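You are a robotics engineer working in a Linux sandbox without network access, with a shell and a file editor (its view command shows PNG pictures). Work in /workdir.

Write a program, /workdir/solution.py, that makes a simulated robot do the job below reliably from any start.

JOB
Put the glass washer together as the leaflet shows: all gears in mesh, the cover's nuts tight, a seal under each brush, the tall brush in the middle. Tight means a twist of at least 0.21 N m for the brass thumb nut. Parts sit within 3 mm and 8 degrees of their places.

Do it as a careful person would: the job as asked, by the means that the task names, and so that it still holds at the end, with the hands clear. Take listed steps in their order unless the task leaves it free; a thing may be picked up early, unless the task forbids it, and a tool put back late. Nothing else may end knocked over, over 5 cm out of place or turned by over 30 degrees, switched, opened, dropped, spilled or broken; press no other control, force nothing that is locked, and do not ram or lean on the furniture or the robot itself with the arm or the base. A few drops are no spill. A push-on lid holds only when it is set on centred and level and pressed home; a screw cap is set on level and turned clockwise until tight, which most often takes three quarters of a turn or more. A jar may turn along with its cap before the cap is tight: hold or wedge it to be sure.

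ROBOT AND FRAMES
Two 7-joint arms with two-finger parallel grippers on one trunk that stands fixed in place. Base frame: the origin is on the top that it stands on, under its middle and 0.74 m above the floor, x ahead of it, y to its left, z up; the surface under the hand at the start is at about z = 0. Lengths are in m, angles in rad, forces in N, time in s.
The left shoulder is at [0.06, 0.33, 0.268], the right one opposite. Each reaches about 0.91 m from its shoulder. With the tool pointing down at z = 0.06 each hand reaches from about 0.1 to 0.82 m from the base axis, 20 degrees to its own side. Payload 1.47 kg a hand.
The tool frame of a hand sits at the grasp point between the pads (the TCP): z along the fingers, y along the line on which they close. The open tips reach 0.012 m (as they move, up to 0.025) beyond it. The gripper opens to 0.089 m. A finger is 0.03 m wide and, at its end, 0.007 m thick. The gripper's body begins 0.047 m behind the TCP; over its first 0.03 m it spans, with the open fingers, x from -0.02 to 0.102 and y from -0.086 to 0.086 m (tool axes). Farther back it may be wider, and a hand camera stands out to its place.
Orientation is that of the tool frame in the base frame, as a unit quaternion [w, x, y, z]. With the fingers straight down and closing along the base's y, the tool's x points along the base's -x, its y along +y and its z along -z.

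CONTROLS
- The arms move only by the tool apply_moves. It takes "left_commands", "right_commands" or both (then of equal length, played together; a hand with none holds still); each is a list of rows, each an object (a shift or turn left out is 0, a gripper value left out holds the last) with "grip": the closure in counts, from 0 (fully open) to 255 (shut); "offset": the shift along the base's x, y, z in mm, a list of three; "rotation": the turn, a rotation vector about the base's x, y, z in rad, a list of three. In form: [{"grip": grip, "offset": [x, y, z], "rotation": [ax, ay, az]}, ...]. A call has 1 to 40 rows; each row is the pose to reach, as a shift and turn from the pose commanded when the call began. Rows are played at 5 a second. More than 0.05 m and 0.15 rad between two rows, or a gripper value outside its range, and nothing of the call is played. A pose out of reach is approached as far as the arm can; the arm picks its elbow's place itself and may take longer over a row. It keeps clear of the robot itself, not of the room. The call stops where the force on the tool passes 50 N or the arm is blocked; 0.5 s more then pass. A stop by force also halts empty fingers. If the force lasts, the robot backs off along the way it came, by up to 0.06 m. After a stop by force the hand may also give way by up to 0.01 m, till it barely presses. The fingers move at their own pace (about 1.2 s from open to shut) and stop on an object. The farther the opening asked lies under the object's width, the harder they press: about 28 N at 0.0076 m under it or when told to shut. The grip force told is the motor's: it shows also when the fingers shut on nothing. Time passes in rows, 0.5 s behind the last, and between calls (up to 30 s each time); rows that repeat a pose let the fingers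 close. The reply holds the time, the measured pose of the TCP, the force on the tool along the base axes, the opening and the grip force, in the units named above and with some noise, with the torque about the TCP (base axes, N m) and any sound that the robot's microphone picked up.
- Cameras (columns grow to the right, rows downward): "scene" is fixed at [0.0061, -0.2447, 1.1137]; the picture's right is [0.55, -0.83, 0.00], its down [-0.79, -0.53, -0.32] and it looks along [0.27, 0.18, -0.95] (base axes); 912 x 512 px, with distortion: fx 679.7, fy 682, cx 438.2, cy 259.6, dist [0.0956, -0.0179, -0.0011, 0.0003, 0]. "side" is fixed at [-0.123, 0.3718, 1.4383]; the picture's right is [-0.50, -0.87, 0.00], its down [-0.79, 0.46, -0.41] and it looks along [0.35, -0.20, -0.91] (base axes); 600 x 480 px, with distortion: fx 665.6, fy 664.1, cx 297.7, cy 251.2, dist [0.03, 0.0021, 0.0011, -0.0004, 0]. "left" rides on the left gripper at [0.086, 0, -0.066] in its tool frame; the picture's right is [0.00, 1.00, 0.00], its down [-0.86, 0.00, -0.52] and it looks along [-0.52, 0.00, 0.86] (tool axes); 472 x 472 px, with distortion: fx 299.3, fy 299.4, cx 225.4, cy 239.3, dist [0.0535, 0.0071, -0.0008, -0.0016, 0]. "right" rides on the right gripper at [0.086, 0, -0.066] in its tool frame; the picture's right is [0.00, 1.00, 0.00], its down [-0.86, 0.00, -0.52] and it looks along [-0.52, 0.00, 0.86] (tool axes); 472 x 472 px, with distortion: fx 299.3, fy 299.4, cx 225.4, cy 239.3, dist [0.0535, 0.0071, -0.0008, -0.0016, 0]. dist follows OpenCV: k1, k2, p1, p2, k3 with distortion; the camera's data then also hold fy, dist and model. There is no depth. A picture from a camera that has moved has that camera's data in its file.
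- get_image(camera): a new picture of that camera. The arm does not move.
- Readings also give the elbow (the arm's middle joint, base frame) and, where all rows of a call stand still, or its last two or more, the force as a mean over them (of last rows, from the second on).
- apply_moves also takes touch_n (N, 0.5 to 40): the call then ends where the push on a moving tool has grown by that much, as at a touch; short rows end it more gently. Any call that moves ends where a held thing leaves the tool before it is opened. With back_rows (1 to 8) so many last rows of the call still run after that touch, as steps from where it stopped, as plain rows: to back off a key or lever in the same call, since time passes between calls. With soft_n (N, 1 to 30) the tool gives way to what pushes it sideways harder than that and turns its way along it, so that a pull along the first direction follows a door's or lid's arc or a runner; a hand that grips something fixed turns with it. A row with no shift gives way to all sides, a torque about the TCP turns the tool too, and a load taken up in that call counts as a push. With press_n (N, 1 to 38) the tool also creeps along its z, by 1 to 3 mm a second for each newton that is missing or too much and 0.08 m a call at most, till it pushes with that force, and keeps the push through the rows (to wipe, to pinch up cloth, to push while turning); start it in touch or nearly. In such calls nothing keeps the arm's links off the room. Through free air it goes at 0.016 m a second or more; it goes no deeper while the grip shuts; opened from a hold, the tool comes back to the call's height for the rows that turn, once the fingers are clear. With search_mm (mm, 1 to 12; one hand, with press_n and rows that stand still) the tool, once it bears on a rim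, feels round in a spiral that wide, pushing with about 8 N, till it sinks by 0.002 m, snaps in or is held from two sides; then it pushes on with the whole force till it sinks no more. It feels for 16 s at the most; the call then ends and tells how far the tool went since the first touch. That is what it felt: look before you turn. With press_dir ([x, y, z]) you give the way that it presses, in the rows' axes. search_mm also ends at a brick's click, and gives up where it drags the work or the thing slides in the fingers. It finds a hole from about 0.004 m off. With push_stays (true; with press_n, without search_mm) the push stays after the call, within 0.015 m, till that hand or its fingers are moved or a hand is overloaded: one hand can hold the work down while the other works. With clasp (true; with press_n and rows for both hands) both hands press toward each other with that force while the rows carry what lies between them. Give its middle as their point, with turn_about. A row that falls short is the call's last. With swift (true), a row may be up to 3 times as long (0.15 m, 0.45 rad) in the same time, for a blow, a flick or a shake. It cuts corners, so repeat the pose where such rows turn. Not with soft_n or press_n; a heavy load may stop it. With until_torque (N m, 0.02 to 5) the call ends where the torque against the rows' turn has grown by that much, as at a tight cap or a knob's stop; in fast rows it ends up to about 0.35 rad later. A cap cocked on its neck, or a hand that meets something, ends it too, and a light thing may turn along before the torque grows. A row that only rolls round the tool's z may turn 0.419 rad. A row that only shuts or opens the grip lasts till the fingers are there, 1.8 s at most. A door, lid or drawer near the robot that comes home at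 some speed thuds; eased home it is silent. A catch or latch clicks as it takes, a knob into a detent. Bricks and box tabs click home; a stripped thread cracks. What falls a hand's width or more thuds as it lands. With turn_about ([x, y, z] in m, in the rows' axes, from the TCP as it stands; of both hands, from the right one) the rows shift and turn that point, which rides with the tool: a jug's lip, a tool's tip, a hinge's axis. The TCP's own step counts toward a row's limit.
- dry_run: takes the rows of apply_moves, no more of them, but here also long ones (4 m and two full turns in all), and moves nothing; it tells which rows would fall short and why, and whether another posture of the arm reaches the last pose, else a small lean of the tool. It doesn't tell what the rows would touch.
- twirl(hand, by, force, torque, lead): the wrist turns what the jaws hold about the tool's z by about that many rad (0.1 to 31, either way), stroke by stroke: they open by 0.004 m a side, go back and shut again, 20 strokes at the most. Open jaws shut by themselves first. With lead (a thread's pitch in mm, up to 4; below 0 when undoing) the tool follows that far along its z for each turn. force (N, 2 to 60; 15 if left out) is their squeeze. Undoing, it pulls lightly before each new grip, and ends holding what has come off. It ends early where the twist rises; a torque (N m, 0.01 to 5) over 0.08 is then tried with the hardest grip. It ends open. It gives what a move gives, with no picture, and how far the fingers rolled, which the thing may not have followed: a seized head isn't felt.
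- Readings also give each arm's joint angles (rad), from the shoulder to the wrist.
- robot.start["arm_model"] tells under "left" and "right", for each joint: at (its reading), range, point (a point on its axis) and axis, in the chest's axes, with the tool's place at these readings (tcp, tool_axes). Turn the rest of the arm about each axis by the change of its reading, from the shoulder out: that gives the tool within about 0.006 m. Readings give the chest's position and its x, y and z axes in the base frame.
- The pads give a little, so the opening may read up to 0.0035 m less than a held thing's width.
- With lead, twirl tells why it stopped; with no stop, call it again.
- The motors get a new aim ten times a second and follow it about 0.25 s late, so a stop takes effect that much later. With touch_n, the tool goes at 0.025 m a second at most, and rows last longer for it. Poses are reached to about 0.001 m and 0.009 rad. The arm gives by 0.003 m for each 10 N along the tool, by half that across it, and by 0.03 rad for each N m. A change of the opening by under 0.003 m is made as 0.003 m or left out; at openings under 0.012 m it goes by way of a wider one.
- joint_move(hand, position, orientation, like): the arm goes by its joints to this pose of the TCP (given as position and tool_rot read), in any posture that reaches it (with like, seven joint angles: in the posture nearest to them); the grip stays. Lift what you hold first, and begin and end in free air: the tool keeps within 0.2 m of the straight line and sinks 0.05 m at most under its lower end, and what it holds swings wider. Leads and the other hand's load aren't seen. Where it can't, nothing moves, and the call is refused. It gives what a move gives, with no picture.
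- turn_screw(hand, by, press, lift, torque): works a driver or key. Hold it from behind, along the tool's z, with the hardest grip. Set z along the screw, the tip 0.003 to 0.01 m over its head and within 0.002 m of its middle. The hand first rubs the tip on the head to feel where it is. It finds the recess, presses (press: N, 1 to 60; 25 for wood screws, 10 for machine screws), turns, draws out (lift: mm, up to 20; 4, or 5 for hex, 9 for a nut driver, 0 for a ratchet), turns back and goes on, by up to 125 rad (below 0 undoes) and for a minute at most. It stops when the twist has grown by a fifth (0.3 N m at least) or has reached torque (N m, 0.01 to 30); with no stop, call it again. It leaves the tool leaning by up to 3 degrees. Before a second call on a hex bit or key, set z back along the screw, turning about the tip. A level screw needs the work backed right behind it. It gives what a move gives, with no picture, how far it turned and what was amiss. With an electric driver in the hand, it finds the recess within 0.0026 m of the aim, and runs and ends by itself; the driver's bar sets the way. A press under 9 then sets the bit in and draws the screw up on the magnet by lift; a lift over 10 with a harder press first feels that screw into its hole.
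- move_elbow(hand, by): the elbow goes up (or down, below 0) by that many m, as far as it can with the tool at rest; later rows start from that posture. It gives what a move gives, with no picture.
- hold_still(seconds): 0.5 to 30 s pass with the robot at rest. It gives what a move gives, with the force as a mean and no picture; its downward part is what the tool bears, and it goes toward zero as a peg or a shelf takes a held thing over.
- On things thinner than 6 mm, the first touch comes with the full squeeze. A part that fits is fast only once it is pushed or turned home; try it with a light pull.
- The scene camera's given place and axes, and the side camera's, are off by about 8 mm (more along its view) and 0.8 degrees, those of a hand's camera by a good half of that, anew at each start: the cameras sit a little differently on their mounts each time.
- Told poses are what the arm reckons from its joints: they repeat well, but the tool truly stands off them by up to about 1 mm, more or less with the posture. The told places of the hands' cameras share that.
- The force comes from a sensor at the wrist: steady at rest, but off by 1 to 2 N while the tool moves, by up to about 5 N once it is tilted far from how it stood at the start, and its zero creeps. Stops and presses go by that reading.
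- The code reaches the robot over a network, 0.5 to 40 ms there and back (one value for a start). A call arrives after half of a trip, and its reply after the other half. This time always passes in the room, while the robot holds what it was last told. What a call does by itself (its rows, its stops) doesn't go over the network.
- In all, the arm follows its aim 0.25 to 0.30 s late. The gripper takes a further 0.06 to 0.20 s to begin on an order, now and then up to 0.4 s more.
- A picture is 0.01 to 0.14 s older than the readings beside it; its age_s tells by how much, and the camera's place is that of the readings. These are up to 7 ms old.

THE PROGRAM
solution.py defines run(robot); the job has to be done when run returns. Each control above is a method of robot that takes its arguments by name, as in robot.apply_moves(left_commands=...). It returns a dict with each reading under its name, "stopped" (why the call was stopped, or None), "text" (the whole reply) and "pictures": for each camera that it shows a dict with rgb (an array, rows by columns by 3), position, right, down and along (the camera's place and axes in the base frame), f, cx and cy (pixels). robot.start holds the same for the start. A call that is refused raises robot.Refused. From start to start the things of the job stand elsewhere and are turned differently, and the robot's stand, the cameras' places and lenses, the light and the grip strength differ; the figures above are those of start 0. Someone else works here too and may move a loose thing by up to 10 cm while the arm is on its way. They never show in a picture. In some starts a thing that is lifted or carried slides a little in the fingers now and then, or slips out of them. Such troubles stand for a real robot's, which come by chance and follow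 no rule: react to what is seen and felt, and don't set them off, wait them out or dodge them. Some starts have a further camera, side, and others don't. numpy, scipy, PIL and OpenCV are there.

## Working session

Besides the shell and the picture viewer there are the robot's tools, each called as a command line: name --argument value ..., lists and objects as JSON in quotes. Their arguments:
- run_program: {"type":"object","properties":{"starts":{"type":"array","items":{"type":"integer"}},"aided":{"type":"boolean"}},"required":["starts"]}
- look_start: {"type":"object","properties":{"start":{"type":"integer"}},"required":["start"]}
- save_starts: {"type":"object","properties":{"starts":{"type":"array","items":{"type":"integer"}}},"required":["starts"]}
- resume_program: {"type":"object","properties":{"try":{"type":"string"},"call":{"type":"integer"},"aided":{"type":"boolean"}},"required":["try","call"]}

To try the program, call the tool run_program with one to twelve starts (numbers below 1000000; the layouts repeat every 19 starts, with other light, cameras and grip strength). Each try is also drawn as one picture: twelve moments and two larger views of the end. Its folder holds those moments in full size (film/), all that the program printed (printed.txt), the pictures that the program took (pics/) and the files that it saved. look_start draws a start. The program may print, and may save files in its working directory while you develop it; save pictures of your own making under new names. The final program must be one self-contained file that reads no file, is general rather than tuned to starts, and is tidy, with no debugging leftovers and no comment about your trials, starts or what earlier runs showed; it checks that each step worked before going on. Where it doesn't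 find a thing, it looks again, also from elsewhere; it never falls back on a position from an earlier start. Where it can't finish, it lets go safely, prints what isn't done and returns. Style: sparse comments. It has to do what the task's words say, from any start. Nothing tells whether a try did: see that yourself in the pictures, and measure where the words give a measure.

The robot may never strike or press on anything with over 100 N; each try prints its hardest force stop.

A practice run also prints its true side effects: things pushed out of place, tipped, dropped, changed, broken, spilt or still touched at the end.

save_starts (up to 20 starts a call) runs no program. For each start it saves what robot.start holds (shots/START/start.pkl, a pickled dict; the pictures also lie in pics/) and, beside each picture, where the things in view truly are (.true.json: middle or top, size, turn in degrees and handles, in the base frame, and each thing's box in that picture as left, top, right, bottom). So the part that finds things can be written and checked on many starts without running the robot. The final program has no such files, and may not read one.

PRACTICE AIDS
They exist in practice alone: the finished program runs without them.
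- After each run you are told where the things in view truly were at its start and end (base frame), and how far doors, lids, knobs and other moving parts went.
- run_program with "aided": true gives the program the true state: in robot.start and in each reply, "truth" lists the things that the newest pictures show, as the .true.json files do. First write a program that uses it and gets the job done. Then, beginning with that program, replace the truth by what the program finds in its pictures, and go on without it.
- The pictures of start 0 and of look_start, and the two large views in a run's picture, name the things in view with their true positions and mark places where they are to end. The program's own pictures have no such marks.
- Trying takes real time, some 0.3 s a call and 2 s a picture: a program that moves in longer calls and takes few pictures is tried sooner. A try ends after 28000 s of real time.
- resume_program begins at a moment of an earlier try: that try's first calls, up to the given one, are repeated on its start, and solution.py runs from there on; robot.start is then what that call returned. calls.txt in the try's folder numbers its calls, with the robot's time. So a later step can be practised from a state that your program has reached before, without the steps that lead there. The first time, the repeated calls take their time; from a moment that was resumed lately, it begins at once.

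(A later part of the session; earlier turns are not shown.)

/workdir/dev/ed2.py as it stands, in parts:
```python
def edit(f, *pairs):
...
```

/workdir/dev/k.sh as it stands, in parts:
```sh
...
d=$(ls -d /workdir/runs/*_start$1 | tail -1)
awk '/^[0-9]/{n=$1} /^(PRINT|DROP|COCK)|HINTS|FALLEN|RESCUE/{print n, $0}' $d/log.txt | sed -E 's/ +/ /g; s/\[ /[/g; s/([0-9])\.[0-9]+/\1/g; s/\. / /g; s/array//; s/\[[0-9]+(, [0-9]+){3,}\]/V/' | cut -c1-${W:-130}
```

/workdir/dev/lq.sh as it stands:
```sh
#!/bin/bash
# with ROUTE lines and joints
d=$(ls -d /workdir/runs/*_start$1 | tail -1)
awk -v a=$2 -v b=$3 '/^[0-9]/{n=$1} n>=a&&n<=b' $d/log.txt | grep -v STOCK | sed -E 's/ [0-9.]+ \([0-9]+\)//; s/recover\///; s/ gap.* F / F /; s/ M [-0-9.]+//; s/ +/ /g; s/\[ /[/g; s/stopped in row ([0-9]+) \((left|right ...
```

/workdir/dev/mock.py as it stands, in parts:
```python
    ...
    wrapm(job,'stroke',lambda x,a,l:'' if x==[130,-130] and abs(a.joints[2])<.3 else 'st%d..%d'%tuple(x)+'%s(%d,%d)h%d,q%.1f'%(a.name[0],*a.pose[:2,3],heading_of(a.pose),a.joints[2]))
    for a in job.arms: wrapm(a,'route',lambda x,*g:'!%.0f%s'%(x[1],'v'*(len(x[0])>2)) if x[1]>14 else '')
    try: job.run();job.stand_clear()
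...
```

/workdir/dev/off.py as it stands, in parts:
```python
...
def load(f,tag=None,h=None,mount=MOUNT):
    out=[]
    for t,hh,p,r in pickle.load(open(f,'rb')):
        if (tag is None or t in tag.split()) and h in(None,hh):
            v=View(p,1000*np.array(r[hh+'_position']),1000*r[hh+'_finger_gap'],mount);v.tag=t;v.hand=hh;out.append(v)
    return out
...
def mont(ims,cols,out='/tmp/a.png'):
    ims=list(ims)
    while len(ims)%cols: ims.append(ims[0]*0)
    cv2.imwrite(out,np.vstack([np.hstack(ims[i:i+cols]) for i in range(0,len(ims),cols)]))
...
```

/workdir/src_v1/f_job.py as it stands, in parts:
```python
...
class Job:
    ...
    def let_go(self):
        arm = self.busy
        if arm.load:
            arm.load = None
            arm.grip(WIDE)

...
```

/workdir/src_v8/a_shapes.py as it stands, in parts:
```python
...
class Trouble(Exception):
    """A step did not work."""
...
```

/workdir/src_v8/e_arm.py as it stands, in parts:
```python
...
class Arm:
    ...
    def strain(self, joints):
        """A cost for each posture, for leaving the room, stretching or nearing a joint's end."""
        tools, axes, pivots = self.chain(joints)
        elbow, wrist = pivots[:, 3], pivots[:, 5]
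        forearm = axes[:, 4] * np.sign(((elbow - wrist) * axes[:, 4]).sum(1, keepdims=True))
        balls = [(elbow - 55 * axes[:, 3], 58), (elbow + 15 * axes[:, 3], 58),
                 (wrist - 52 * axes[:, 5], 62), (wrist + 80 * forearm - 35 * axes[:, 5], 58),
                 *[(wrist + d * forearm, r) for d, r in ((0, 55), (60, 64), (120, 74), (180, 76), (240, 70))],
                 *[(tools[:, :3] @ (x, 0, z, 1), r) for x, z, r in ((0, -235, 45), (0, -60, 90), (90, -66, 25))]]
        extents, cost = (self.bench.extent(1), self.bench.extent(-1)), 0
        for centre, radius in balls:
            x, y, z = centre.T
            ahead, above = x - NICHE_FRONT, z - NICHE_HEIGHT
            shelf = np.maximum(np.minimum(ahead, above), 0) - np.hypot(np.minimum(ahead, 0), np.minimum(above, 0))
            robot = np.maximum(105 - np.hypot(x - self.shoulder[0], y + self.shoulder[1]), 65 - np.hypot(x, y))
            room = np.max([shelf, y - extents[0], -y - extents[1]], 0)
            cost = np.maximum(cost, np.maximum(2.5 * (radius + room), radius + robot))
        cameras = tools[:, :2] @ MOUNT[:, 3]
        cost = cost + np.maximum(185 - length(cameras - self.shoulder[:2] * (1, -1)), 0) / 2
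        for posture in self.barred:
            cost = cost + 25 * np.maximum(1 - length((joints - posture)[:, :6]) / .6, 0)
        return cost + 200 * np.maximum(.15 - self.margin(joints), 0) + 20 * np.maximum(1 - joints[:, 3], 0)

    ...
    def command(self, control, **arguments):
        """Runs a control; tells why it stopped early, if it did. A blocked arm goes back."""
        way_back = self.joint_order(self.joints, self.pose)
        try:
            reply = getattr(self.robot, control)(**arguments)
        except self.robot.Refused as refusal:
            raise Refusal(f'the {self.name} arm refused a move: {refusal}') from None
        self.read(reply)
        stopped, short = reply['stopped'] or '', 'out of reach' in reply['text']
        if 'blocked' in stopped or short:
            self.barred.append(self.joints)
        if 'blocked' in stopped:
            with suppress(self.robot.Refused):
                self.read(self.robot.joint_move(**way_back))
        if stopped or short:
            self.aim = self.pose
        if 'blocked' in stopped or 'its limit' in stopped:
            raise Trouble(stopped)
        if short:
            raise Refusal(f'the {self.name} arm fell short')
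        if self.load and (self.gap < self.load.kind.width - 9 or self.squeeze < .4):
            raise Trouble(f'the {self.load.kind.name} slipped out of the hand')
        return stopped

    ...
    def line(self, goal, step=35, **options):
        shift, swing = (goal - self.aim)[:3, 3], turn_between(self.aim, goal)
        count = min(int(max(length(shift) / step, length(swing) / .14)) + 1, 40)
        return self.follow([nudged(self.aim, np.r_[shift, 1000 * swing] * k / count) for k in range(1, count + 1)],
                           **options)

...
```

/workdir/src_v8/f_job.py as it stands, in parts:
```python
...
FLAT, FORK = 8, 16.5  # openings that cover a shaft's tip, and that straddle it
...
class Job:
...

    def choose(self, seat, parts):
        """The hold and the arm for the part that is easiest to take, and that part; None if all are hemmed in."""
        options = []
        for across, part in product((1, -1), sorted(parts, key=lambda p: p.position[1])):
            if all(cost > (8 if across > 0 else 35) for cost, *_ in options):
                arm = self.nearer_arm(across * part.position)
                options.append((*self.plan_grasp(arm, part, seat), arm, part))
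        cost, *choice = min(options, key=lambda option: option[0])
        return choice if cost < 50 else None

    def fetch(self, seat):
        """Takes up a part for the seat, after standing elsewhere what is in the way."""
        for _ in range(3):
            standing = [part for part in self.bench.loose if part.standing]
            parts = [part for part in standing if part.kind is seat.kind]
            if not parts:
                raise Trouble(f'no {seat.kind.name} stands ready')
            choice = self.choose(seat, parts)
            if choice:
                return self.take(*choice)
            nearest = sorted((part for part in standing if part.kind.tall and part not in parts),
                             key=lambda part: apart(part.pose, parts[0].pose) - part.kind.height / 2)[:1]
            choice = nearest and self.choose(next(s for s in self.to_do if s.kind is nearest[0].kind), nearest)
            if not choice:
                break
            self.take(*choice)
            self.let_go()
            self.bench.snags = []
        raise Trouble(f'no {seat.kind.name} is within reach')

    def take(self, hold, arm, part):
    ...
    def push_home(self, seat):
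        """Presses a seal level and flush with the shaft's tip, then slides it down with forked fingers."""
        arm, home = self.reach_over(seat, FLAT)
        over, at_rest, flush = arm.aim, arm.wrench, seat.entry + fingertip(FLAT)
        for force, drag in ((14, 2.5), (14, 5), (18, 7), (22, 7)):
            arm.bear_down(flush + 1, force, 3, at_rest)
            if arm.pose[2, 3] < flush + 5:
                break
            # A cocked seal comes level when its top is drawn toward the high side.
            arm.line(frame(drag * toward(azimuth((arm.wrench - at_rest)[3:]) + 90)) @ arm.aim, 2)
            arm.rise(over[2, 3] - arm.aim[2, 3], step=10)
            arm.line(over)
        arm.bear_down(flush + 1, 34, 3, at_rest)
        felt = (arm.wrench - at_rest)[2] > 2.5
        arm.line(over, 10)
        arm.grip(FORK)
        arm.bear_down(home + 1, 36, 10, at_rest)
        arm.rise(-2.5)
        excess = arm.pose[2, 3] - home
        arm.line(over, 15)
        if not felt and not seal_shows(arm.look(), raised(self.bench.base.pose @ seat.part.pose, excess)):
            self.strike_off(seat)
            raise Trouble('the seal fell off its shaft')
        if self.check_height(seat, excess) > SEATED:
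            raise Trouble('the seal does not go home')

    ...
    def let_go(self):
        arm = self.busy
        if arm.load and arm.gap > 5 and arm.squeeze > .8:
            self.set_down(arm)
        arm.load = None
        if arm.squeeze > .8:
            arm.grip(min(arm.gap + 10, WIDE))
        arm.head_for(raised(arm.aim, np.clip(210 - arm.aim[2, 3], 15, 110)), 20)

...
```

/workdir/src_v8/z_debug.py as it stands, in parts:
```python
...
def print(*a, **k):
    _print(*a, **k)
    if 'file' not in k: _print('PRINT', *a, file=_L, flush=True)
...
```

View /tmp/a.png

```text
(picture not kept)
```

```bash
cd /workdir; W=150 dev/lq.sh 205 549 613 | grep -v FALLEN | awk '!/^ /' | cut -c1-140 | awk '{k=$4$5$6; if(k!=p) print; p=k}' | sed 's/fit\/put_on\///' | head -60; cd dev; ./py <<'E'
ims=[cv2.imread(f'/workdir/runs/028_start205/film/{n}.png') for n in ('09_936s','10_1156s')]
print(ims[0].shape)
h,w=ims[0].shape[:2]
mont([cv2.resize(i[:int(h*.6),int(w*.15):int(w*.6)],None,fx=1.5*640/w,fy=1.5*640/w) for i in ims],2)
E
grep -E '^(525|537|548|561|612) ' /workdir/runs/028_start205/calls.txt
```

```text
549 l grip [234.3 19.7 98.4] h-86.0/-0.3 F [0.8 0. 0. ] q [1.01 -0.15 0.04 2.62 0.01 0.68 -0.45] st 0 
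550 l rise [232.9 19. 175. ] h-85.9/-0.4 F [0.6 -0.4 -0.3] q [1.01 -0.31 0.05 2.52 0.02 0.94 -0.45] st 0 
551 l fetch/take/use/park/travel [389.8 359.4 230.4] h0.1/0.0 F [0. -0.4 -0.1] q [-0.08 -0.48 -0.01 2.48 -0. 1.13 -0.09] st 0 
552 r fetch/take/travel [426.7 -295.8 169.1] h55.2/-14.9 F [0. -0.9 0. ] q [0.16 -0.12 0.04 2.33 -0.2 1.13 -0.67] st 0 
553 r fetch/take/travel [427.2 -294.9 78.1] h55.0/-14.9 F [0. -0.9 0.1] q [0.15 0.06 0.04 2.43 -0.24 0.86 -0.6 ] st 0 
554 r fetch/take [427.1 -294.9 78.1] h55.0/-14.9 F [0.1 -1. 0.2] q [0.15 0.06 0.04 2.43 -0.24 0.86 -0.6 ] st 0 
556 r fetch/take/settle [426.1 -296.7 73.4] h55.0/-15.0 F [0.3 -0.9 0.1] q [0.15 0.07 0.03 2.44 -0.25 0.84 -0.59] st 0 
557 r fetch/take/lower [426.3 -296.2 36.6] h55.0/-15.0 F [0. -0.7 0.2] q [0.15 0.16 0.03 2.45 -0.28 0.73 -0.56] st 0 
558 r fetch/take/lift/grip [426.3 -296.2 36.7] h55.0/-15.0 F [0.1 -1.1 0.4] q [0.15 0.16 0.03 2.45 -0.28 0.73 -0.56] st 0 
559 r fetch/take/lift/rise [426.3 -296.3 107.1] h55.1/-15.0 F [0.3 -0.6 -0.8] q [0.15 -0.01 0.04 2.41 -0.23 0.94 -0.62] st 0 
560 r insert/travel [426.3 -296.7 190.8] h55.0/-15.0 F [0.2 -0.8 -0.8] q [0.15 -0.15 0.04 2.3 -0.19 1.19 -0.68] st 0 
561 r insert/travel [403.1 -215.2 188.4] h49.5/-12.7 F [0.1 -0.8 -0.5] q [0.34 -0.16 0.05 2.31 -0.11 1.19 -0.43] st 0 
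DROP nut 0.182402369622908 [403.1 -215.99 156.46]
562 r insert/travel [336.2 -158.5 200.3] h49.4/4.1 F [-0.1 -1. 0.3] q [0.43 -0.53 0.1 2.63 0.08 0.97 -0.38] st 0 {'heard': 'thud'
PRINT 8 X nut
563 r let_go [335.4 -158.6 215.5] h49.3/4.2 F [-0.1 -1.1 0.3] q [0.43 -0.56 0.1 2.6 0.08 1.02 -0.38] st 0 
564 r track_washer/overview/use/park/travel [390.8 -330.8 230.2] h0.0/0.1 F [0. -1.1 0.2] q [0.01 -0.48 -0.01 2.49 -0. 1.13 -0. ] st 0 
565 l track_washer/overview/travel [253.3 18.9 285.4] h-0.0/10.0 F [0.7 0.4 -0.1] q [1.06 -0.45 0.04 2.33 -0.15 1.18 1.15] st 0 
566 l track_washer/overview/travel [253.1 18.9 284.7] h0.0/10.1 F [0.8 0. -0.3] q [1.06 -0.45 0.04 2.33 -0.15 1.18 1.15] st 0 
569 l survey/overview/use/park/travel [389.5 359.5 230. ] h-0.1/0.1 F [0.6 0.2 -0.1] q [-0.09 -0.48 -0. 2.49 0. 1.13 -0.09] st 0 
570 r survey/overview/travel [359.6 -237.5 300.3] h0.2/25.0 F [0.1 -0.7 0.2] q [0.4 -0.94 0. 2.7 -0.19 0.98 0.47] st 0 
571 r survey/overview/travel [360.1 -238. 300.1] h0.0/25.1 F [-0.4 -0.7 0.2] q [0.4 -0.94 0. 2.7 -0.19 0.98 0.47] st 0 
572 r survey/overview [360.1 -238. 300. ] h0.0/25.1 F [-0.1 -0.6 0.3] q [0.4 -0.94 0. 2.7 -0.19 0.98 0.47] st 0 
574 r survey/overview/travel [359.8 -65. 300. ] h0.0/24.8 F [-0.3 -0.5 0.2] q [0.84 -0.49 0.04 2.41 -0.38 0.97 1.05] st 0 
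575 r survey/overview [360.4 -65.6 299.9] h-0.1/24.8 F [-0.2 -0.5 0.2] q [0.84 -0.49 0.04 2.41 -0.38 0.97 1.05] st 0 
577 r survey/overview/travel [289.7 -238. 274.8] h-0.1/-0.1 F [0.1 -1. 0.4] q [0.39 -0.82 -0. 2.57 -0. 1.4 0.38] st 0 
578 r survey/overview [290. -237.7 275. ] h-0.1/-0.1 F [-0.1 -1.1 0.3] q [0.39 -0.82 -0. 2.57 -0. 1.4 0.39] st 0 
580 r survey/overview/travel [470.3 -237.4 299.9] h-0.0/24.6 F [-0.1 -0.6 0. ] q [0.28 -0.5 -0.01 2.45 -0.17 0.78 0.36] st 0 
581 r survey/overview [470. -237.5 300.4] h-0.0/25.0 F [-0.2 -0.5 0.1] q [0.28 -0.51 -0.01 2.46 -0.17 0.78 0.37] st 0 
583 r survey/overview/travel [289.4 -65.3 274.7] h-0.0/0.3 F [0.1 -1. 0. ] q [0.82 -0.43 0.03 2.33 0.01 1.25 0.85] st 0 
584 r survey/overview [289.9 -65.1 274.8] h-0.0/0.2 F [0.1 -0.9 0.1] q [0.82 -0.43 0.03 2.32 0.01 1.25 0.85] st 0 
586 r survey/overview/travel [470.1 -65.7 299.7] h-0.3/24.5 F [-0.1 -0.4 0.2] q [0.65 -0.21 0.02 2.19 -0.34 0.86 0.86] st 0 
587 r survey/overview [470.1 -65.7 300. ] h-0.2/24.8 F [-0.5 -0.5 0.3] q [0.65 -0.22 0.02 2.19 -0.35 0.85 0.86] st 0 
589 r survey/overview/travel [360.3 -411. 299.7] h-0.1/25.0 F [-0.2 -0.6 0.2] q [-0.36 -0.95 0.01 2.71 0.19 0.99 -0.43] st 0 
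590 r survey/overview [359.8 -410.1 300.1] h0.0/24.8 F [-0.1 -0.6 0.3] q [-0.36 -0.95 0.01 2.71 0.18 0.99 -0.43] st 0 
592 r survey/overview/use/park/travel [389. -330.5 230.1] h-0.0/0.3 F [0. -1.2 0.4] q [-0. -0.49 0. 2.5 0. 1.13 -0. ] st 0 
593 l survey/overview/travel [359.2 106.9 300.2] h0.1/25.0 F [1. 0.5 0. ] q [0.76 -0.62 0.03 2.5 -0.35 0.97 0.95] st 0 
594 l survey/overview [359.5 107.2 300.2] h0.1/25.0 F [0.9 0.2 0. ] q [0.76 -0.61 0.03 2.5 -0.35 0.97 0.95] st 0 
596 l survey/overview/use/park/travel [389.8 359. 229.8] h0.1/0.2 F [0.7 0. -0.6] q [-0.08 -0.48 -0. 2.49 -0. 1.13 -0.08] st 0 
597 r survey/overview/travel [289.7 -411.7 275.2] h0.0/0.1 F [0.2 -1. 0.3] q [-0.33 -0.84 -0.01 2.58 -0.01 1.4 -0.33] st 0 
598 r survey/overview [289.7 -411.8 275.1] h-0.0/-0.1 F [-0.1 -1. 0.3] q [-0.33 -0.84 -0.01 2.58 -0.01 1.4 -0.33] st 0 
600 r survey/overview/travel [469.9 -410.9 299.9] h-0.1/24.7 F [-0.5 -0.9 0. ] q [-0.23 -0.52 -0.01 2.47 0.14 0.78 -0.31] st 0 
601 r survey/overview [469.6 -411.1 300. ] h-0.1/24.8 F [-0.4 -0.6 0. ] q [-0.23 -0.52 -0.01 2.47 0.14 0.77 -0.31] st 0 
603 r survey/overview/use/park/travel [389.6 -330.4 230.2] h0.1/-0.1 F [-0.1 -0.9 0.4] q [-0. -0.48 0. 2.49 -0. 1.13 -0. ] st 0 
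604 l survey/overview/travel [289.3 106.8 274.9] h0.0/0.3 F [0.2 0.1 -0.4] q [0.74 -0.55 0.03 2.41 0.01 1.28 0.76] st 0 
605 l survey/overview [290.1 107.7 275. ] h0.1/0.1 F [0.2 -0.1 -0.5] q [0.74 -0.55 0.03 2.41 0.01 1.28 0.76] st 0 
607 l survey/overview/travel [470.3 107.5 299.5] h0.0/24.6 F [1.1 0.1 -0.4] q [0.56 -0.3 0.02 2.27 -0.31 0.83 0.75] st 0 
608 l survey/overview [470.2 107. 299.6] h0.0/25.0 F [0.7 0.4 -0.3] q [0.56 -0.3 0.03 2.28 -0.31 0.82 0.76] st 0 
610 l survey/overview/travel [359.9 279.8 299.4] h0.2/25.0 F [1.2 0.2 0.2] q [0.22 -1. 0.01 2.73 -0.11 0.99 0.27] st 0 
611 l survey/overview [360.2 279.5 299.6] h0.2/25.0 F [1.2 0.1 0.1] q [0.22 -1. 0.01 2.73 -0.11 0.99 0.27] st 0 
613 l survey/overview/travel [289.4 279.9 274.6] h-0.1/0.1 F [0.5 -0.2 -0.4] q [0.21 -0.88 0.01 2.6 0. 1.42 0.21] st 0 
(400, 640, 3)
525 1008.4 s get_image
537 1058.7 s get_image
548 1078.1 s apply_moves
561 1103.3 s joint_move
612 1187.5 s get_image
```

View /tmp/a.png

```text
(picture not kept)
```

```bash
cd /workdir; for s in 201 208; do echo == $s; grep -n -B3 'PRINT.*brush slipped' runs/028_start$s/log.txt | sed -E 's/^[0-9]+[-:]//; s/ [0-9.]+ \([0-9]+\)//; s/ q \[[^]]*\]//; s/ +/ /g; s/recover\///' | cut -c1-170 | head -24; done; echo == 207; grep -E 'PLAN.*pinion|PRINT 0' runs/028_start207/log.txt | sed -E 's/ +/ /g' | head -8; echo == 202;  grep -B4 'PRINT.*met something at the tall' runs/028_start202/log.txt | sed -E 's/ [0-9.]+ \([0-9]+\)//; s/ q \[[^]]*\]//; s/ +/ /g; s/recover\///' | cut -c1-170 | head -24
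```

```text
== 201
941 l fit/put_on/fetch/take/lower [206. 398.7 124.6] h29.9/-15.0 gap 33.5 g 0.0 F [1.5 0. 0.6] M -0.05 st 0 
942 l fit/put_on/fetch/take/lift/grip [205.9 398.7 124.6] h29.9/-15.0 gap 21.7 g 27.1 F [1.5 0. 0.6] M -0.05 st 0 
943 l fit/put_on/fetch/take/lift/rise [205.7 399.2 194.1] h29.9/-14.9 gap 0.0 g 19.6 F [ 1. -0.1 0.7] M -0.05 st 0 stopped in row 6 (left hand): the held thing left the t
PRINT 16 the short brush slipped out of the hand
== 208
507 l fit/put_on/fetch/take/lower [233.3 432.6 122.1] h0.1/-0.2 gap 33.5 g 0.1 F [ 0.1 -0.1 0.6] M 0.02 st 0 
508 l fit/put_on/fetch/take/lift/grip [233.3 432.7 122.1] h0.1/-0.2 gap 21.6 g 27.7 F [ 0.2 -0.2 0.7] M 0.01 st 0 
509 l fit/put_on/fetch/take/lift/rise [233.3 432. 192.6] h0.1/-0.1 gap 0.0 g 13.4 F [ 0.6 -0.5 1. ] M -0.01 st 0 stopped in row 6 (left hand): the held thing left the too
PRINT 15 the short brush slipped out of the hand
--
665 l rescue/take/lift/rise [366. 433.6 107. ] h172.0/33.8 gap 50.8 g 26.8 F [0.9 0.4 0.8] M 0.01 st 0 
 ROUTE hazard 7.5 stops 3 [-0.21 -0.5 0.04 2.85 -2.48 0.2 -0.54]
666 l rescue/let_go/set_down/travel [366. 433.3 170. ] h172.0/33.8 gap 17.3 g 1.5 F [ 0.4 -0.1 1.7] M -0.01 st 0 stopped in row 2 (left hand): the held thing left the too
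PRINT 16 the short brush slipped out of the hand
 ROUTE hazard 7.7 stops 3 [-0.21 -0.5 0.04 2.85 -2.48 0.2 -0.54]
667 l let_go/set_down/travel [267.1 579.7 200.3] h20.5/2.4 gap 0.0 g 18.4 F [ 0.3 -0.5 1.3] M 0.00 st 0 
PRINT 16 the short brush slipped out of the hand
== 207
 PLAN right pinion [ 330.25 -383.8 5. ] 8.5 0
PRINT 0 X pinion
 PLAN right pinion [ 319.57 -133.42 0. ] 64.1 0
 PLAN left pinion [ 319.57 -133.42 0. ] 61.1 0
 PLAN right pinion [ 319.57 -133.42 0. ] 64.0 0
 PLAN left pinion [ 319.57 -133.42 0. ] 61.0 0
 PLAN right pinion [ 319.57 -133.42 0. ] 64.3 0
 PLAN left pinion [ 319.57 -133.42 0. ] 64.9 0
== 202
1076 r rescue/take/travel [ 259.5 -250.3 148.7] h90.6/24.9 gap 88.9 g 0.1 F [-1.2 -0.2 -0.9] M -0.09 st 0 
1077 r rescue/take/travel [ 259.2 -250. 85.2] h90.6/24.9 gap 33.8 g 0.0 F [-1.2 -0.4 -0.3] M -0.10 st 0 
1078 r rescue/take/settle [ 259.7 -250.3 80.2] h90.5/24.8 gap 33.8 g 0.0 F [-1.4 -0.1 -0.5] M -0.10 st 0 
1079 r rescue/take/lower [ 260.5 -250.6 66.2] h90.5/25.2 gap 29.6 g 10.9 F [-3.3 -2.4 7.2] M -0.15 st 0 stopped in row 5 (right hand): the force on the tool changed by as
PRINT 18 the hand met something at the tall brush
--
1145 r rescue/take/travel [224.6 -99.7 92.6] h-53.2/21.0 gap 33.8 g 0.0 F [ 1. -0.2 0. ] M -0.05 st 0 
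1146 r rescue/take/settle [ 225.8 -100.1 87.5] h-53.2/21.0 gap 33.8 g 0.2 F [ 0.9 -0.4 0. ] M -0.04 st 0 
1147 r rescue/take/settle [224.3 -99.9 87.5] h-53.2/21.0 gap 33.8 g 0.0 F [ 0.8 -0.4 0.1] M -0.04 st 0 
1148 r rescue/take/lower [223.5 -99.8 71.4] h-53.2/21.1 gap 33.8 g 0.7 F [0.4 0.3 1.1] M -0.07 st 0 stopped in row 5 (right hand): the force on the tool changed by as muc
PRINT 18 the hand met something at the tall brush
--
1219 r rescue/take/travel [ 260.6 -158.1 174.3] h-57.1/53.1 gap 88.9 g 0.1 F [ 1.6 -0.6 0.3] M -0.15 st 0 
1220 r rescue/take/travel [ 260.6 -158.1 174.3] h-57.0/53.0 gap 58.9 g 0.0 F [ 1.4 -0.7 0.2] M -0.14 st 0 
1221 r rescue/take/settle [ 260.7 -157.9 169.6] h-57.0/53.0 gap 58.9 g 0.0 F [ 1.5 -0.7 0. ] M -0.14 st 0 
1222 r rescue/take/lower [ 260.6 -157.6 75.9] h-57.0/53.0 gap 59.3 g 0.5 F [ 1.1 -0.3 0.8] M -0.15 st 0 stopped in row 21 (right hand): the force on the tool changed by a
PRINT 18 the hand met something at the tall brush
--
1290 r rescue/take/travel [220.9 -94.4 88.6] h-59.8/52.0 gap 33.8 g 0.1 F [ 1.4 -0.4 -0.2] M -0.16 st 0 
1291 r rescue/take/settle [221. -93.9 84.2] h-59.7/52.1 gap 33.8 g 0.0 F [ 1.3 -0.6 -0.3] M -0.14 st 0 
1292 r rescue/take/settle [219.5 -93.7 84.3] h-59.7/52.0 gap 33.8 g 0.2 F [ 1.1 -0.5 -0.4] M -0.12 st 0 
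1293 r rescue/take/lower [219. -93.8 51.7] h-59.8/52.0 gap 33.8 g 0.0 F [ 1.3 -0.4 -0.4] M -0.15 st 0 stopped in row 9 (right hand): the force on the tool changed by as m
PRINT 18 the hand met something at the tall brush
```

```bash
cd /workdir; cat src/a_shapes.py
```

```text
"""Puts the glass washer together. Lengths are in mm, headings and leans in degrees."""
from contextlib import suppress
from dataclasses import dataclass, replace
from itertools import product

import cv2
import numpy as np
from scipy.spatial.transform import Rotation

inverse = np.linalg.inv
UP = np.array([0.0, 0.0, 1.0])


class Trouble(Exception):
    """A step did not work."""


class Refusal(Trouble):
    """The robot would not make a move, or not all of it."""


# ---------------------------------------------------------------- geometry

def length(vectors):
    return np.linalg.norm(vectors, axis=-1)


def wrap(angle, period=360):
    return (angle + period / 2) % period - period / 2


def azimuth(vector):
    return np.degrees(np.arctan2(vector[1], vector[0]))


def toward(heading):
    a = np.radians(heading)
    return np.stack([np.cos(a), np.sin(a), 0 * a], -1)


def turn(vector):
    return cv2.Rodrigues(np.array(vector, float))[0]


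def turn_between(start, end):
    return Rotation.from_matrix(end[:3, :3] @ start[:3, :3].T).as_rotvec()


def frame(position=(0, 0, 0), rotation=np.eye(3)):
    pose = np.eye(4)
    pose[:3, :3], pose[:3, 3] = rotation, position
    return pose


def upright(x, y, z=0, yaw=0):
    return frame((x, y, z), turn(np.radians(yaw) * UP))


def nudge(change):
    """A small shift in mm and turn in mrad."""
    return frame(change[:3], turn(np.array(change[3:6]) / 1000))


def nudged(pose, change):
    return frame(pose[:3, 3] + change[:3], nudge(change)[:3, :3] @ pose[:3, :3])


def raised(pose, by):
    return frame(by * UP) @ pose


def at_height(pose, z):
    return raised(pose, z - pose[2, 3])


def spun(pose, by):
    return frame(pose[:3, 3], turn(np.radians(by) * UP) @ pose[:3, :3])


def carry(pose, points):
    return np.asarray(points) @ pose[:3, :3].T + pose[:3, 3]


def apart(a, b):
    return length(a[:2, 3] - b[:2, 3])


def within(points, pose, half):
    return (abs(carry(inverse(pose), points))[..., :2] < half).all(-1)


def tool_pose(position, heading, lean=0):
    """The camera sits toward the heading; a positive lean swings the fingers that way."""
    down = turn(np.radians(heading) * UP) @ np.diag([1.0, -1.0, -1.0])
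    return frame(position, down @ turn([0, np.radians(lean), 0]))


def heading_of(tool):
    return wrap(azimuth(tool[:, 1]) + 90)


def lean_of(tool):
    return azimuth((-tool[2, 2], tool[2, 0]))


def tilt_of(pose):
    return azimuth((pose[2, 2], length(pose[:2, 2])))


# ---------------------------------------------------------------- the parts

@dataclass(eq=False)
class Piece:
    """A convex bit of a part, and how its outline stands out in a picture."""
    points: np.ndarray
    contrast: str = None
    level: float = None     # higher pieces hide lower ones
    foot: float = -np.inf   # the outline counts from this height up

    def __post_init__(self):
        if self.level is None:
            self.level = self.points[:, 2].max()


@dataclass(eq=False)
class Kind:
    name: str
    count: int
    pieces: list
    blocks: list       # the room that it takes up
    width: float = 0   # between the pads
    hold: float = 0    # height of the fingertips over its underside
    period: float = 0  # turn that maps it onto itself, 0 if it is round
    play: float = 2    # how far over its seat it may seem to stop
    flank: list = None  # its pieces as they look from the side

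    def __post_init__(self):
        self.flank = self.flank or [Piece(piece.points, piece.contrast, piece.level) for piece in self.pieces]
        self.height = max(top for *_, top in self.blocks)
        self.radius = length(self.blocks[0][2:4]) + self.blocks[0][4]
        self.opening = max(self.width + 9, 34)
        self.tall = self.height > 50
        self.least_lean = -55 if self.tall else -35  # beyond that the camera meets the ground


@dataclass(eq=False)
class Part:
    kind: Kind
    pose: np.ndarray

    @property
    def position(self):
        return self.pose[:3, 3]

    @property
    def points(self):
        return carry(self.pose, np.vstack([piece.points for piece in self.kind.flank]))

    @property
    def standing(self):
        return tilt_of(self.pose) < 10

    @property
    def room(self):
        """A frame, and the blocks that the part takes up in it."""
        if tilt_of(self.pose) < 45:
            return self.pose, self.kind.blocks
        level = upright(0, 0, 0, azimuth(self.pose[:, 2]))
        low, high = np.percentile(carry(inverse(level), self.points), (0, 100), 0)
        return level, [block(0, high[2], (high + low)[:2] / 2, (high - low)[:2] / 2)]


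def rings(*profile, at=(0, 0), n=24):
    around = toward(np.arange(n) * 360 / n)
    return np.vstack([radius * around + (*at, z) for radius, z in profile])


def box(xs, ys, zs):
    return np.array(list(product(xs, ys, zs)), float)


def teeth(count, *flank):
    tooth = [(r, side * w, z) for r, w in flank for side in (-1, 1) for z in (2.2, 9.8)]
    tooth = np.vstack([tooth, box((flank[0][0], flank[-1][0] - .7), (-.4, .4), (0, 12))])
    return [Piece(carry(upright(0, 0, 0, k * 360 / count), tooth), 'any') for k in range(count)]


def block(radius, top, at=(0, 0), half=(0, 0)):
    """An upright box with rounded corners."""
    return (*at, *half, radius, top)


def rim(w, h, radius, top):
    return [block(radius, top, at, half) for s in (-1, 1) for at, half in (((s * w, 0), (0, h)), ((0, s * h), (w, 0)))]


def brush(name, count, height):
    pieces = [Piece(rings((23, 5), (23, height - 25)), 'fuzzy'),
              Piece(rings((11, height - 22.4), (11, height - 3), (8, height)), 'any'),
              Piece(rings((8, height)), 'any', height + .1)]
    flank = [Piece(rings((25, 14), (25, height - 24)), 'fuzzy'), pieces[1], Piece(rings((12.5, 0), (12.5, 14)), 'any')]
    return Kind(name, count, pieces, [block(28, height - 21), block(11, height)], 22, height - 19, play=9, flank=flank)


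BASE_HALF, PITCH = (124, 86), 40.85
PINS = [(PITCH, PITCH), (0, 0), (-PITCH, PITCH), (-PITCH, -PITCH), (PITCH, -PITCH)]
DRIVE_PIN = (89.0, PITCH)
STUDS = [(-102.85, 0), (102.85, 0)]
TRAY_TOP, FLOOR, RIM, PIN_TOP, DRIVE_PIN_TOP, STUD_TOP, SHAFT_TOP = 5, 50, 68, 80.5, 66.5, 88, 135
PLATE, BOSS, THREAD = 4.7, 20.7, 1

BASE = Kind('base', 1,
            [Piece(box((-124.6, 124.6), (-86.7, 86.7), [RIM]), 'dark'),
             Piece(box((-124.6, 124.6), (-86.7, 86.7), (0, RIM))),
             Piece(rings((2.9, DRIVE_PIN_TOP - 1.3), (1.9, DRIVE_PIN_TOP), at=DRIVE_PIN), 'glint', RIM + 1)]
            + [Piece(rings((4, PIN_TOP - 2), (2.5, PIN_TOP), at=p), 'glint') for p in PINS]
            + [Piece(rings((3, 72), (3, STUD_TOP - 1), (2, STUD_TOP), at=p), 'any', foot=74) for p in STUDS],
            [block(0, FLOOR - 10, half=BASE_HALF), *rim(122, 84, 2.6, RIM)]
            + [block(4, PIN_TOP, p) for p in PINS] + [block(5, STUD_TOP, p) for p in STUDS], period=360)
PINION = Kind('pinion', 1,
              [Piece(rings((13.3, 0), (13.3, 12)), 'any'), Piece(rings((3.9, 16)), 'any'),
               *teeth(8, (12, 3.5), (19.3, 2.9), (23.3, 1))],
              [block(23, 12), block(8, 16)], 43.5, 2.5, 45, play=9)
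GEAR = Kind('gear', 5,
            [Piece(rings((23.4, 0), (23.4, 12)), 'any'), Piece(rings((7, 12), (7, 82), (4.2, 85)), 'any', foot=50),
             *teeth(12, (22, 3.9), (29.7, 2.7), (33, 1.2))],
            [block(33, 12), block(7, 85)], 14, 50, 30)
COVER = Kind('cover', 1,
             [Piece(box((-125, 125), (-87, 87), (0, PLATE)), 'any'), Piece(rings((19, BOSS)), 'any'),
              Piece(rings((7.9, BOSS + .1)), 'dark')]
             + [Piece(rings((7.9, PLATE + .1), at=p), 'dark') for p in PINS if any(p)]
             + [Piece(rings((3.9, PLATE + .1), at=p), 'dark') for p in STUDS],
             [block(0, 0, half=(125, 87)), block(19, BOSS)], 38, 6.5, 180)
NUT = Kind('nut', 2,
           [Piece(rings((13.8, 4), (13.8, 15.2)), 'any'), Piece(rings((13.8, 15.3)), 'any'),
            Piece(rings((4.15, 15.4)), 'dark')], [block(14, 15.3)], 28, 4)
SEAL = Kind('seal', 5,
            [Piece(rings((12.2, 0), (12.2, 9.9)), 'any'), Piece(rings((12.25, 10)), 'any'),
             Piece(rings((8.5, 10.1)), 'any')], [block(12.25, 10)], 24.5, 2)
SHORT_BRUSH = brush('short brush', 4, 110.7)
TALL_BRUSH = brush('tall brush', 1, 150.7)
LOOSE_KINDS = TALL_BRUSH, SHORT_BRUSH, GEAR, COVER, PINION, NUT, SEAL
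BY_THE_BULK = {GEAR: replace(GEAR, width=63, hold=-8),  # other ways to hold them when they lie
               SHORT_BRUSH: replace(SHORT_BRUSH, width=50, hold=35), TALL_BRUSH: replace(TALL_BRUSH, width=50, hold=55)}
SHAFT = Kind('shaft', 5, [Piece(rings((7, 95), (7, SHAFT_TOP - 3), (4.2, SHAFT_TOP)), 'any', foot=105),
                          Piece(rings((4.2, SHAFT_TOP)), 'any', SHAFT_TOP + .1)], [block(7, SHAFT_TOP)])


def fingertip(gap):
    """How far the fingers reach beyond the TCP at this opening."""
    return np.sqrt(55 ** 2 - (gap / 2 - 9) ** 2) - 29.9


def finger_pieces(gap):
    tip, half = fingertip(gap), gap / 2

    def plate(width, ys, end):
        return np.vstack([box((-width, width), ys, (tip - 50, end - 2)), box((2 - width, width - 2), ys, [end])])

    knuckle = np.vstack([box((-10, 17), (half + 2, half + 17), [tip - 40]),
                         box((-10, 17), (half + 1, half + 50), [tip - 68]),
                         box([20], (4 + half / 3, 60), [-50])])
    one = [Piece(plate(15.07, (half + .12, half + 2), tip - .98), 'dark', 1000),
           Piece(plate(15.54, (half + 2, half + 7.07), tip - .13), 'dark', 1000),
           Piece(box((-10, 11), (half + 4, half + 13.5), (tip - 50, tip - 10.5)), None, 1001),
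           Piece(knuckle, None, 1001)]
    return one + [Piece(piece.points * (1, -1, 1), piece.contrast, piece.level) for piece in one]


def hand_discs(gap):
    """The hand's underside, as x, y, z and radius in the tool frame."""
    tip, half = fingertip(gap), gap / 2
    one = [(x, half + 3.5, tip, 3.5) for x in (-12, -6, 0, 6, 12)]
    one += [(x, half + y, tip - z, 6) for x in (-7, 7)
            for y, z in ((7, 11), (7, 25), (10, 40), (19, 48), (30, 56), (41, 64))]
    one += [(1, 24, -47, 26), (21, 44, -47, 6), (-18, 44, -47, 6), (0, 20, -90, 33), (0, 20, -140, 38)]
    one += [(x, 0, z, 13) for x, z in ((45, -70), (64, -60), (80, -47), (92, -47), (92, -85))]
    one += [(x, 13, z, 14) for x in (-40, -58) for z in (-100, -150)] + [(0, 15, z, 48) for z in (-200, -260)]
    return np.vstack([one, np.multiply(one, (1, -1, 1, 1))])
```

```bash
cd /workdir/dev; python - <<'E'
from ed2 import *
edit('e_arm.py',
("""        for posture in self.barred:
""","""        # Leaning far back with the wrist wound up, the arm would swing its elbow out by itself.
        cost = cost + 60 * np.maximum(-1 - joints[:, 1], 0) * np.maximum(joints[:, 6] ** 2 - 1.8, 0)
        for posture in self.barred:
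"""),
("""            raise Trouble(f'the {self.load.kind.name} slipped out of the hand')
""","""            lost, self.load = self.load, None
            raise Trouble(f'the {lost.kind.name} slipped out of the hand')
"""))
edit('f_job.py',
("""        if arm.load and arm.gap > 5 and arm.squeeze > .8:
""","""        if arm.load:
"""),
("""        arm.line(over, 15)
        if not felt""","""        arm.line(over, 15, gap=FORK + 6)
        if not felt"""),
("""    def choose(self, seat, parts):""","""    def choose(self, seat, parts, most):"""),
("""return choice if cost < 50 else None""","""return choice if cost < most else None"""),
("""        for _ in range(3):
            standing =""","""        for most in (50, 50, 80):
            standing ="""),
("""self.choose(seat, parts)""","""self.choose(seat, parts, most)"""),
("""nearest[0].kind), nearest)
            if not choice:
                break
            self.take(*choice)
            self.let_go()
            self.bench.snags = []
""","""nearest[0].kind), nearest, 50)
            if choice:
                self.take(*choice)
                self.let_go()
                self.bench.snags = []
"""))
E
sed -i 's/wrapm(job,.choose.,lambda x,s,P:/wrapm(job,"choose",lambda x,s,P,m:/' mock.py; cat mockall.sh; ./mockall.sh 2>&1 | cut -c1-230
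```

```text
#!/bin/bash
cd /workdir/dev; export OMP_NUM_THREADS=1 OPENBLAS_NUM_THREADS=1
(timeout 560 python mock.py 0 1 2 3 4 5 6 7 8 9 > /tmp/m1.txt 2>&1 &  timeout 560 python mock.py 10 11 12 13 14 15 16 17 18 > /tmp/m2.txt 2>&1; wait); cat /tmp/m1.txt /tmp/m2.txt | cut -c1-260
0  rSE(388,-402)h53/15:19 !18v
1  rNU(469,-288)h-120/0:10 rSE(387,-158)h-179/0:15 rSE(408,-377)h60/15:18 !17v
2  st80..-130r(170,6)h85,q0.0 rNU(477,-300)h-50/0:9 rSE(412,-387)h58/15:18 !16v
3  rNU(522,-194)h-50/0:9 rSE(460,-281)h59/15:18 rTA(528,-266)h30/40:18 !15v
4  rSE(336,-456)h54/15:19 !16v
5 (4, 'r', 'tall brush') rNU(501,-381)h-120/0:10 rSE(416,-253)h-173/0:18 rSE(442,-471)h61/15:19 rTA(510,-452)h0/40:11
6  st50..-130r(288,252)h66,q-0.0 rNU(466,-169)h-125/0:13 rSE(397,-252)h55/15:22 !17 !17v
7  !14v !61v !14v rNU(514,-257)h-50/0:10 st130..0r(491,50)h49,q-0.6 rSE(448,-343)h57/15:18 !16v
8  rSE(425,-395)h58/15:18 !18v
9 (9, 'r', 'tall brush') rNU(466,-204)h-125/0:12 st10..-130r(171,158)h52,q0.4 rSE(397,-288)h60/15:20 !18v
10 (5, 'r', 'nut') rPI(279,-326)h-23/0:18 st90..-130r(146,30)h65,q-0.0 rSE(348,-344)h58/15:25 !21v
11  rNU(464,-305)h-125/0:9 rSE(392,-169)h-178/0:11 rSE(397,-389)h56/15:19 !16v
12 (9, 'r', 'tall brush') st10..-130r(209,132)h84,q0.0 rSE(382,-298)h59/15:23 !19v
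13 (16, 'l', 'short brush') rPI(272,-279)h-20/0:16 st10..-130r(148,100)h63,q1.2 rNU(408,-207)h-50/0:10 rSE(342,-293)h57/15:28 !24v !21v !21v
14  st60..-130r(294,249)h64,q0.0 rNU(419,-168)h-55/0:11 rSE(350,-31)h-60/15:19 rSE(349,-251)h54/15:29 !25
15  rPI(290,-371)h71/0:17 rNU(425,-296)h65/-15:23 !23v st70..-130r(130,11)h80,q0.0 rSE(360,-383)h63/15:20 !15v
16  rNU(469,-418)h-55/0:10 rSE(399,-501)h54/15:18 !18v
17  rNU(469,-318)h-55/0:10 rSE(399,-401)h54/15:19 !15v
18  rNU(492,-205)h-125/0:10 rSE(426,-290)h57/15:19 rTA(495,-277)h30/40:10
```

```bash
cd /workdir; grep -H 'ROUTE hazard [4-9][0-9]' runs/02[1247]_*/log.txt | sed -E 's/ +/ /g' | cut -c1-140 | head -20; for s in 102 121 83 64; do ls -d runs/*_start$s; done 2>/dev/null
```

```text
runs/027_start132/log.txt: ROUTE hazard 63.8 stops 3 [ 0.34 0.15 0.15 1.93 -0.7 0.38 1.03]
runs/024_start121
runs/022_start83
runs/019_start64
```

```bash
cd /workdir/dev; export OMP_NUM_THREADS=1 OPENBLAS_NUM_THREADS=1; sed "s/lambda x,\*g:'!%.0f%s'%(x\[1\],'v'\*(len(x\[0\])>2)) if x\[1\]>14 else ''/lambda x,*g,a=a:(print('R',job.to_do and job.to_do[0].kind.name,a.name,round(x[1]),a.pose[:3,3],round(heading_of(a.pose)),a.joints,'->',g[0][:3,3],round(heading_of(g[0])),x[0],a.strain(x[0]),job.bench.base.position)) if x[1]>30 else ''/" mock.py > mock2.py; python mock2.py 7
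```

```text
R gear right 61 [ 170.97 -398.    148.71] 0 [-0.29 -0.71  0.    2.87 -0.14  1.49 -0.24] -> [428.84  92.03 188.71] -10 [[-0.28 -0.8   0.01  2.62 -0.14  1.82 -0.28]
 [-0.91  0.74  1.49  1.66 -0.44  1.78  0.76]
 [ 0.67  0.61  0.    1.15  0.39  1.73  0.85]] [0. 0. 0.] [389.  51.   0.]
7  rNU(514,-257)h-50/0:10 st130..0r(491,50)h49,q-0.6 rSE(448,-343)h57/15:18
```

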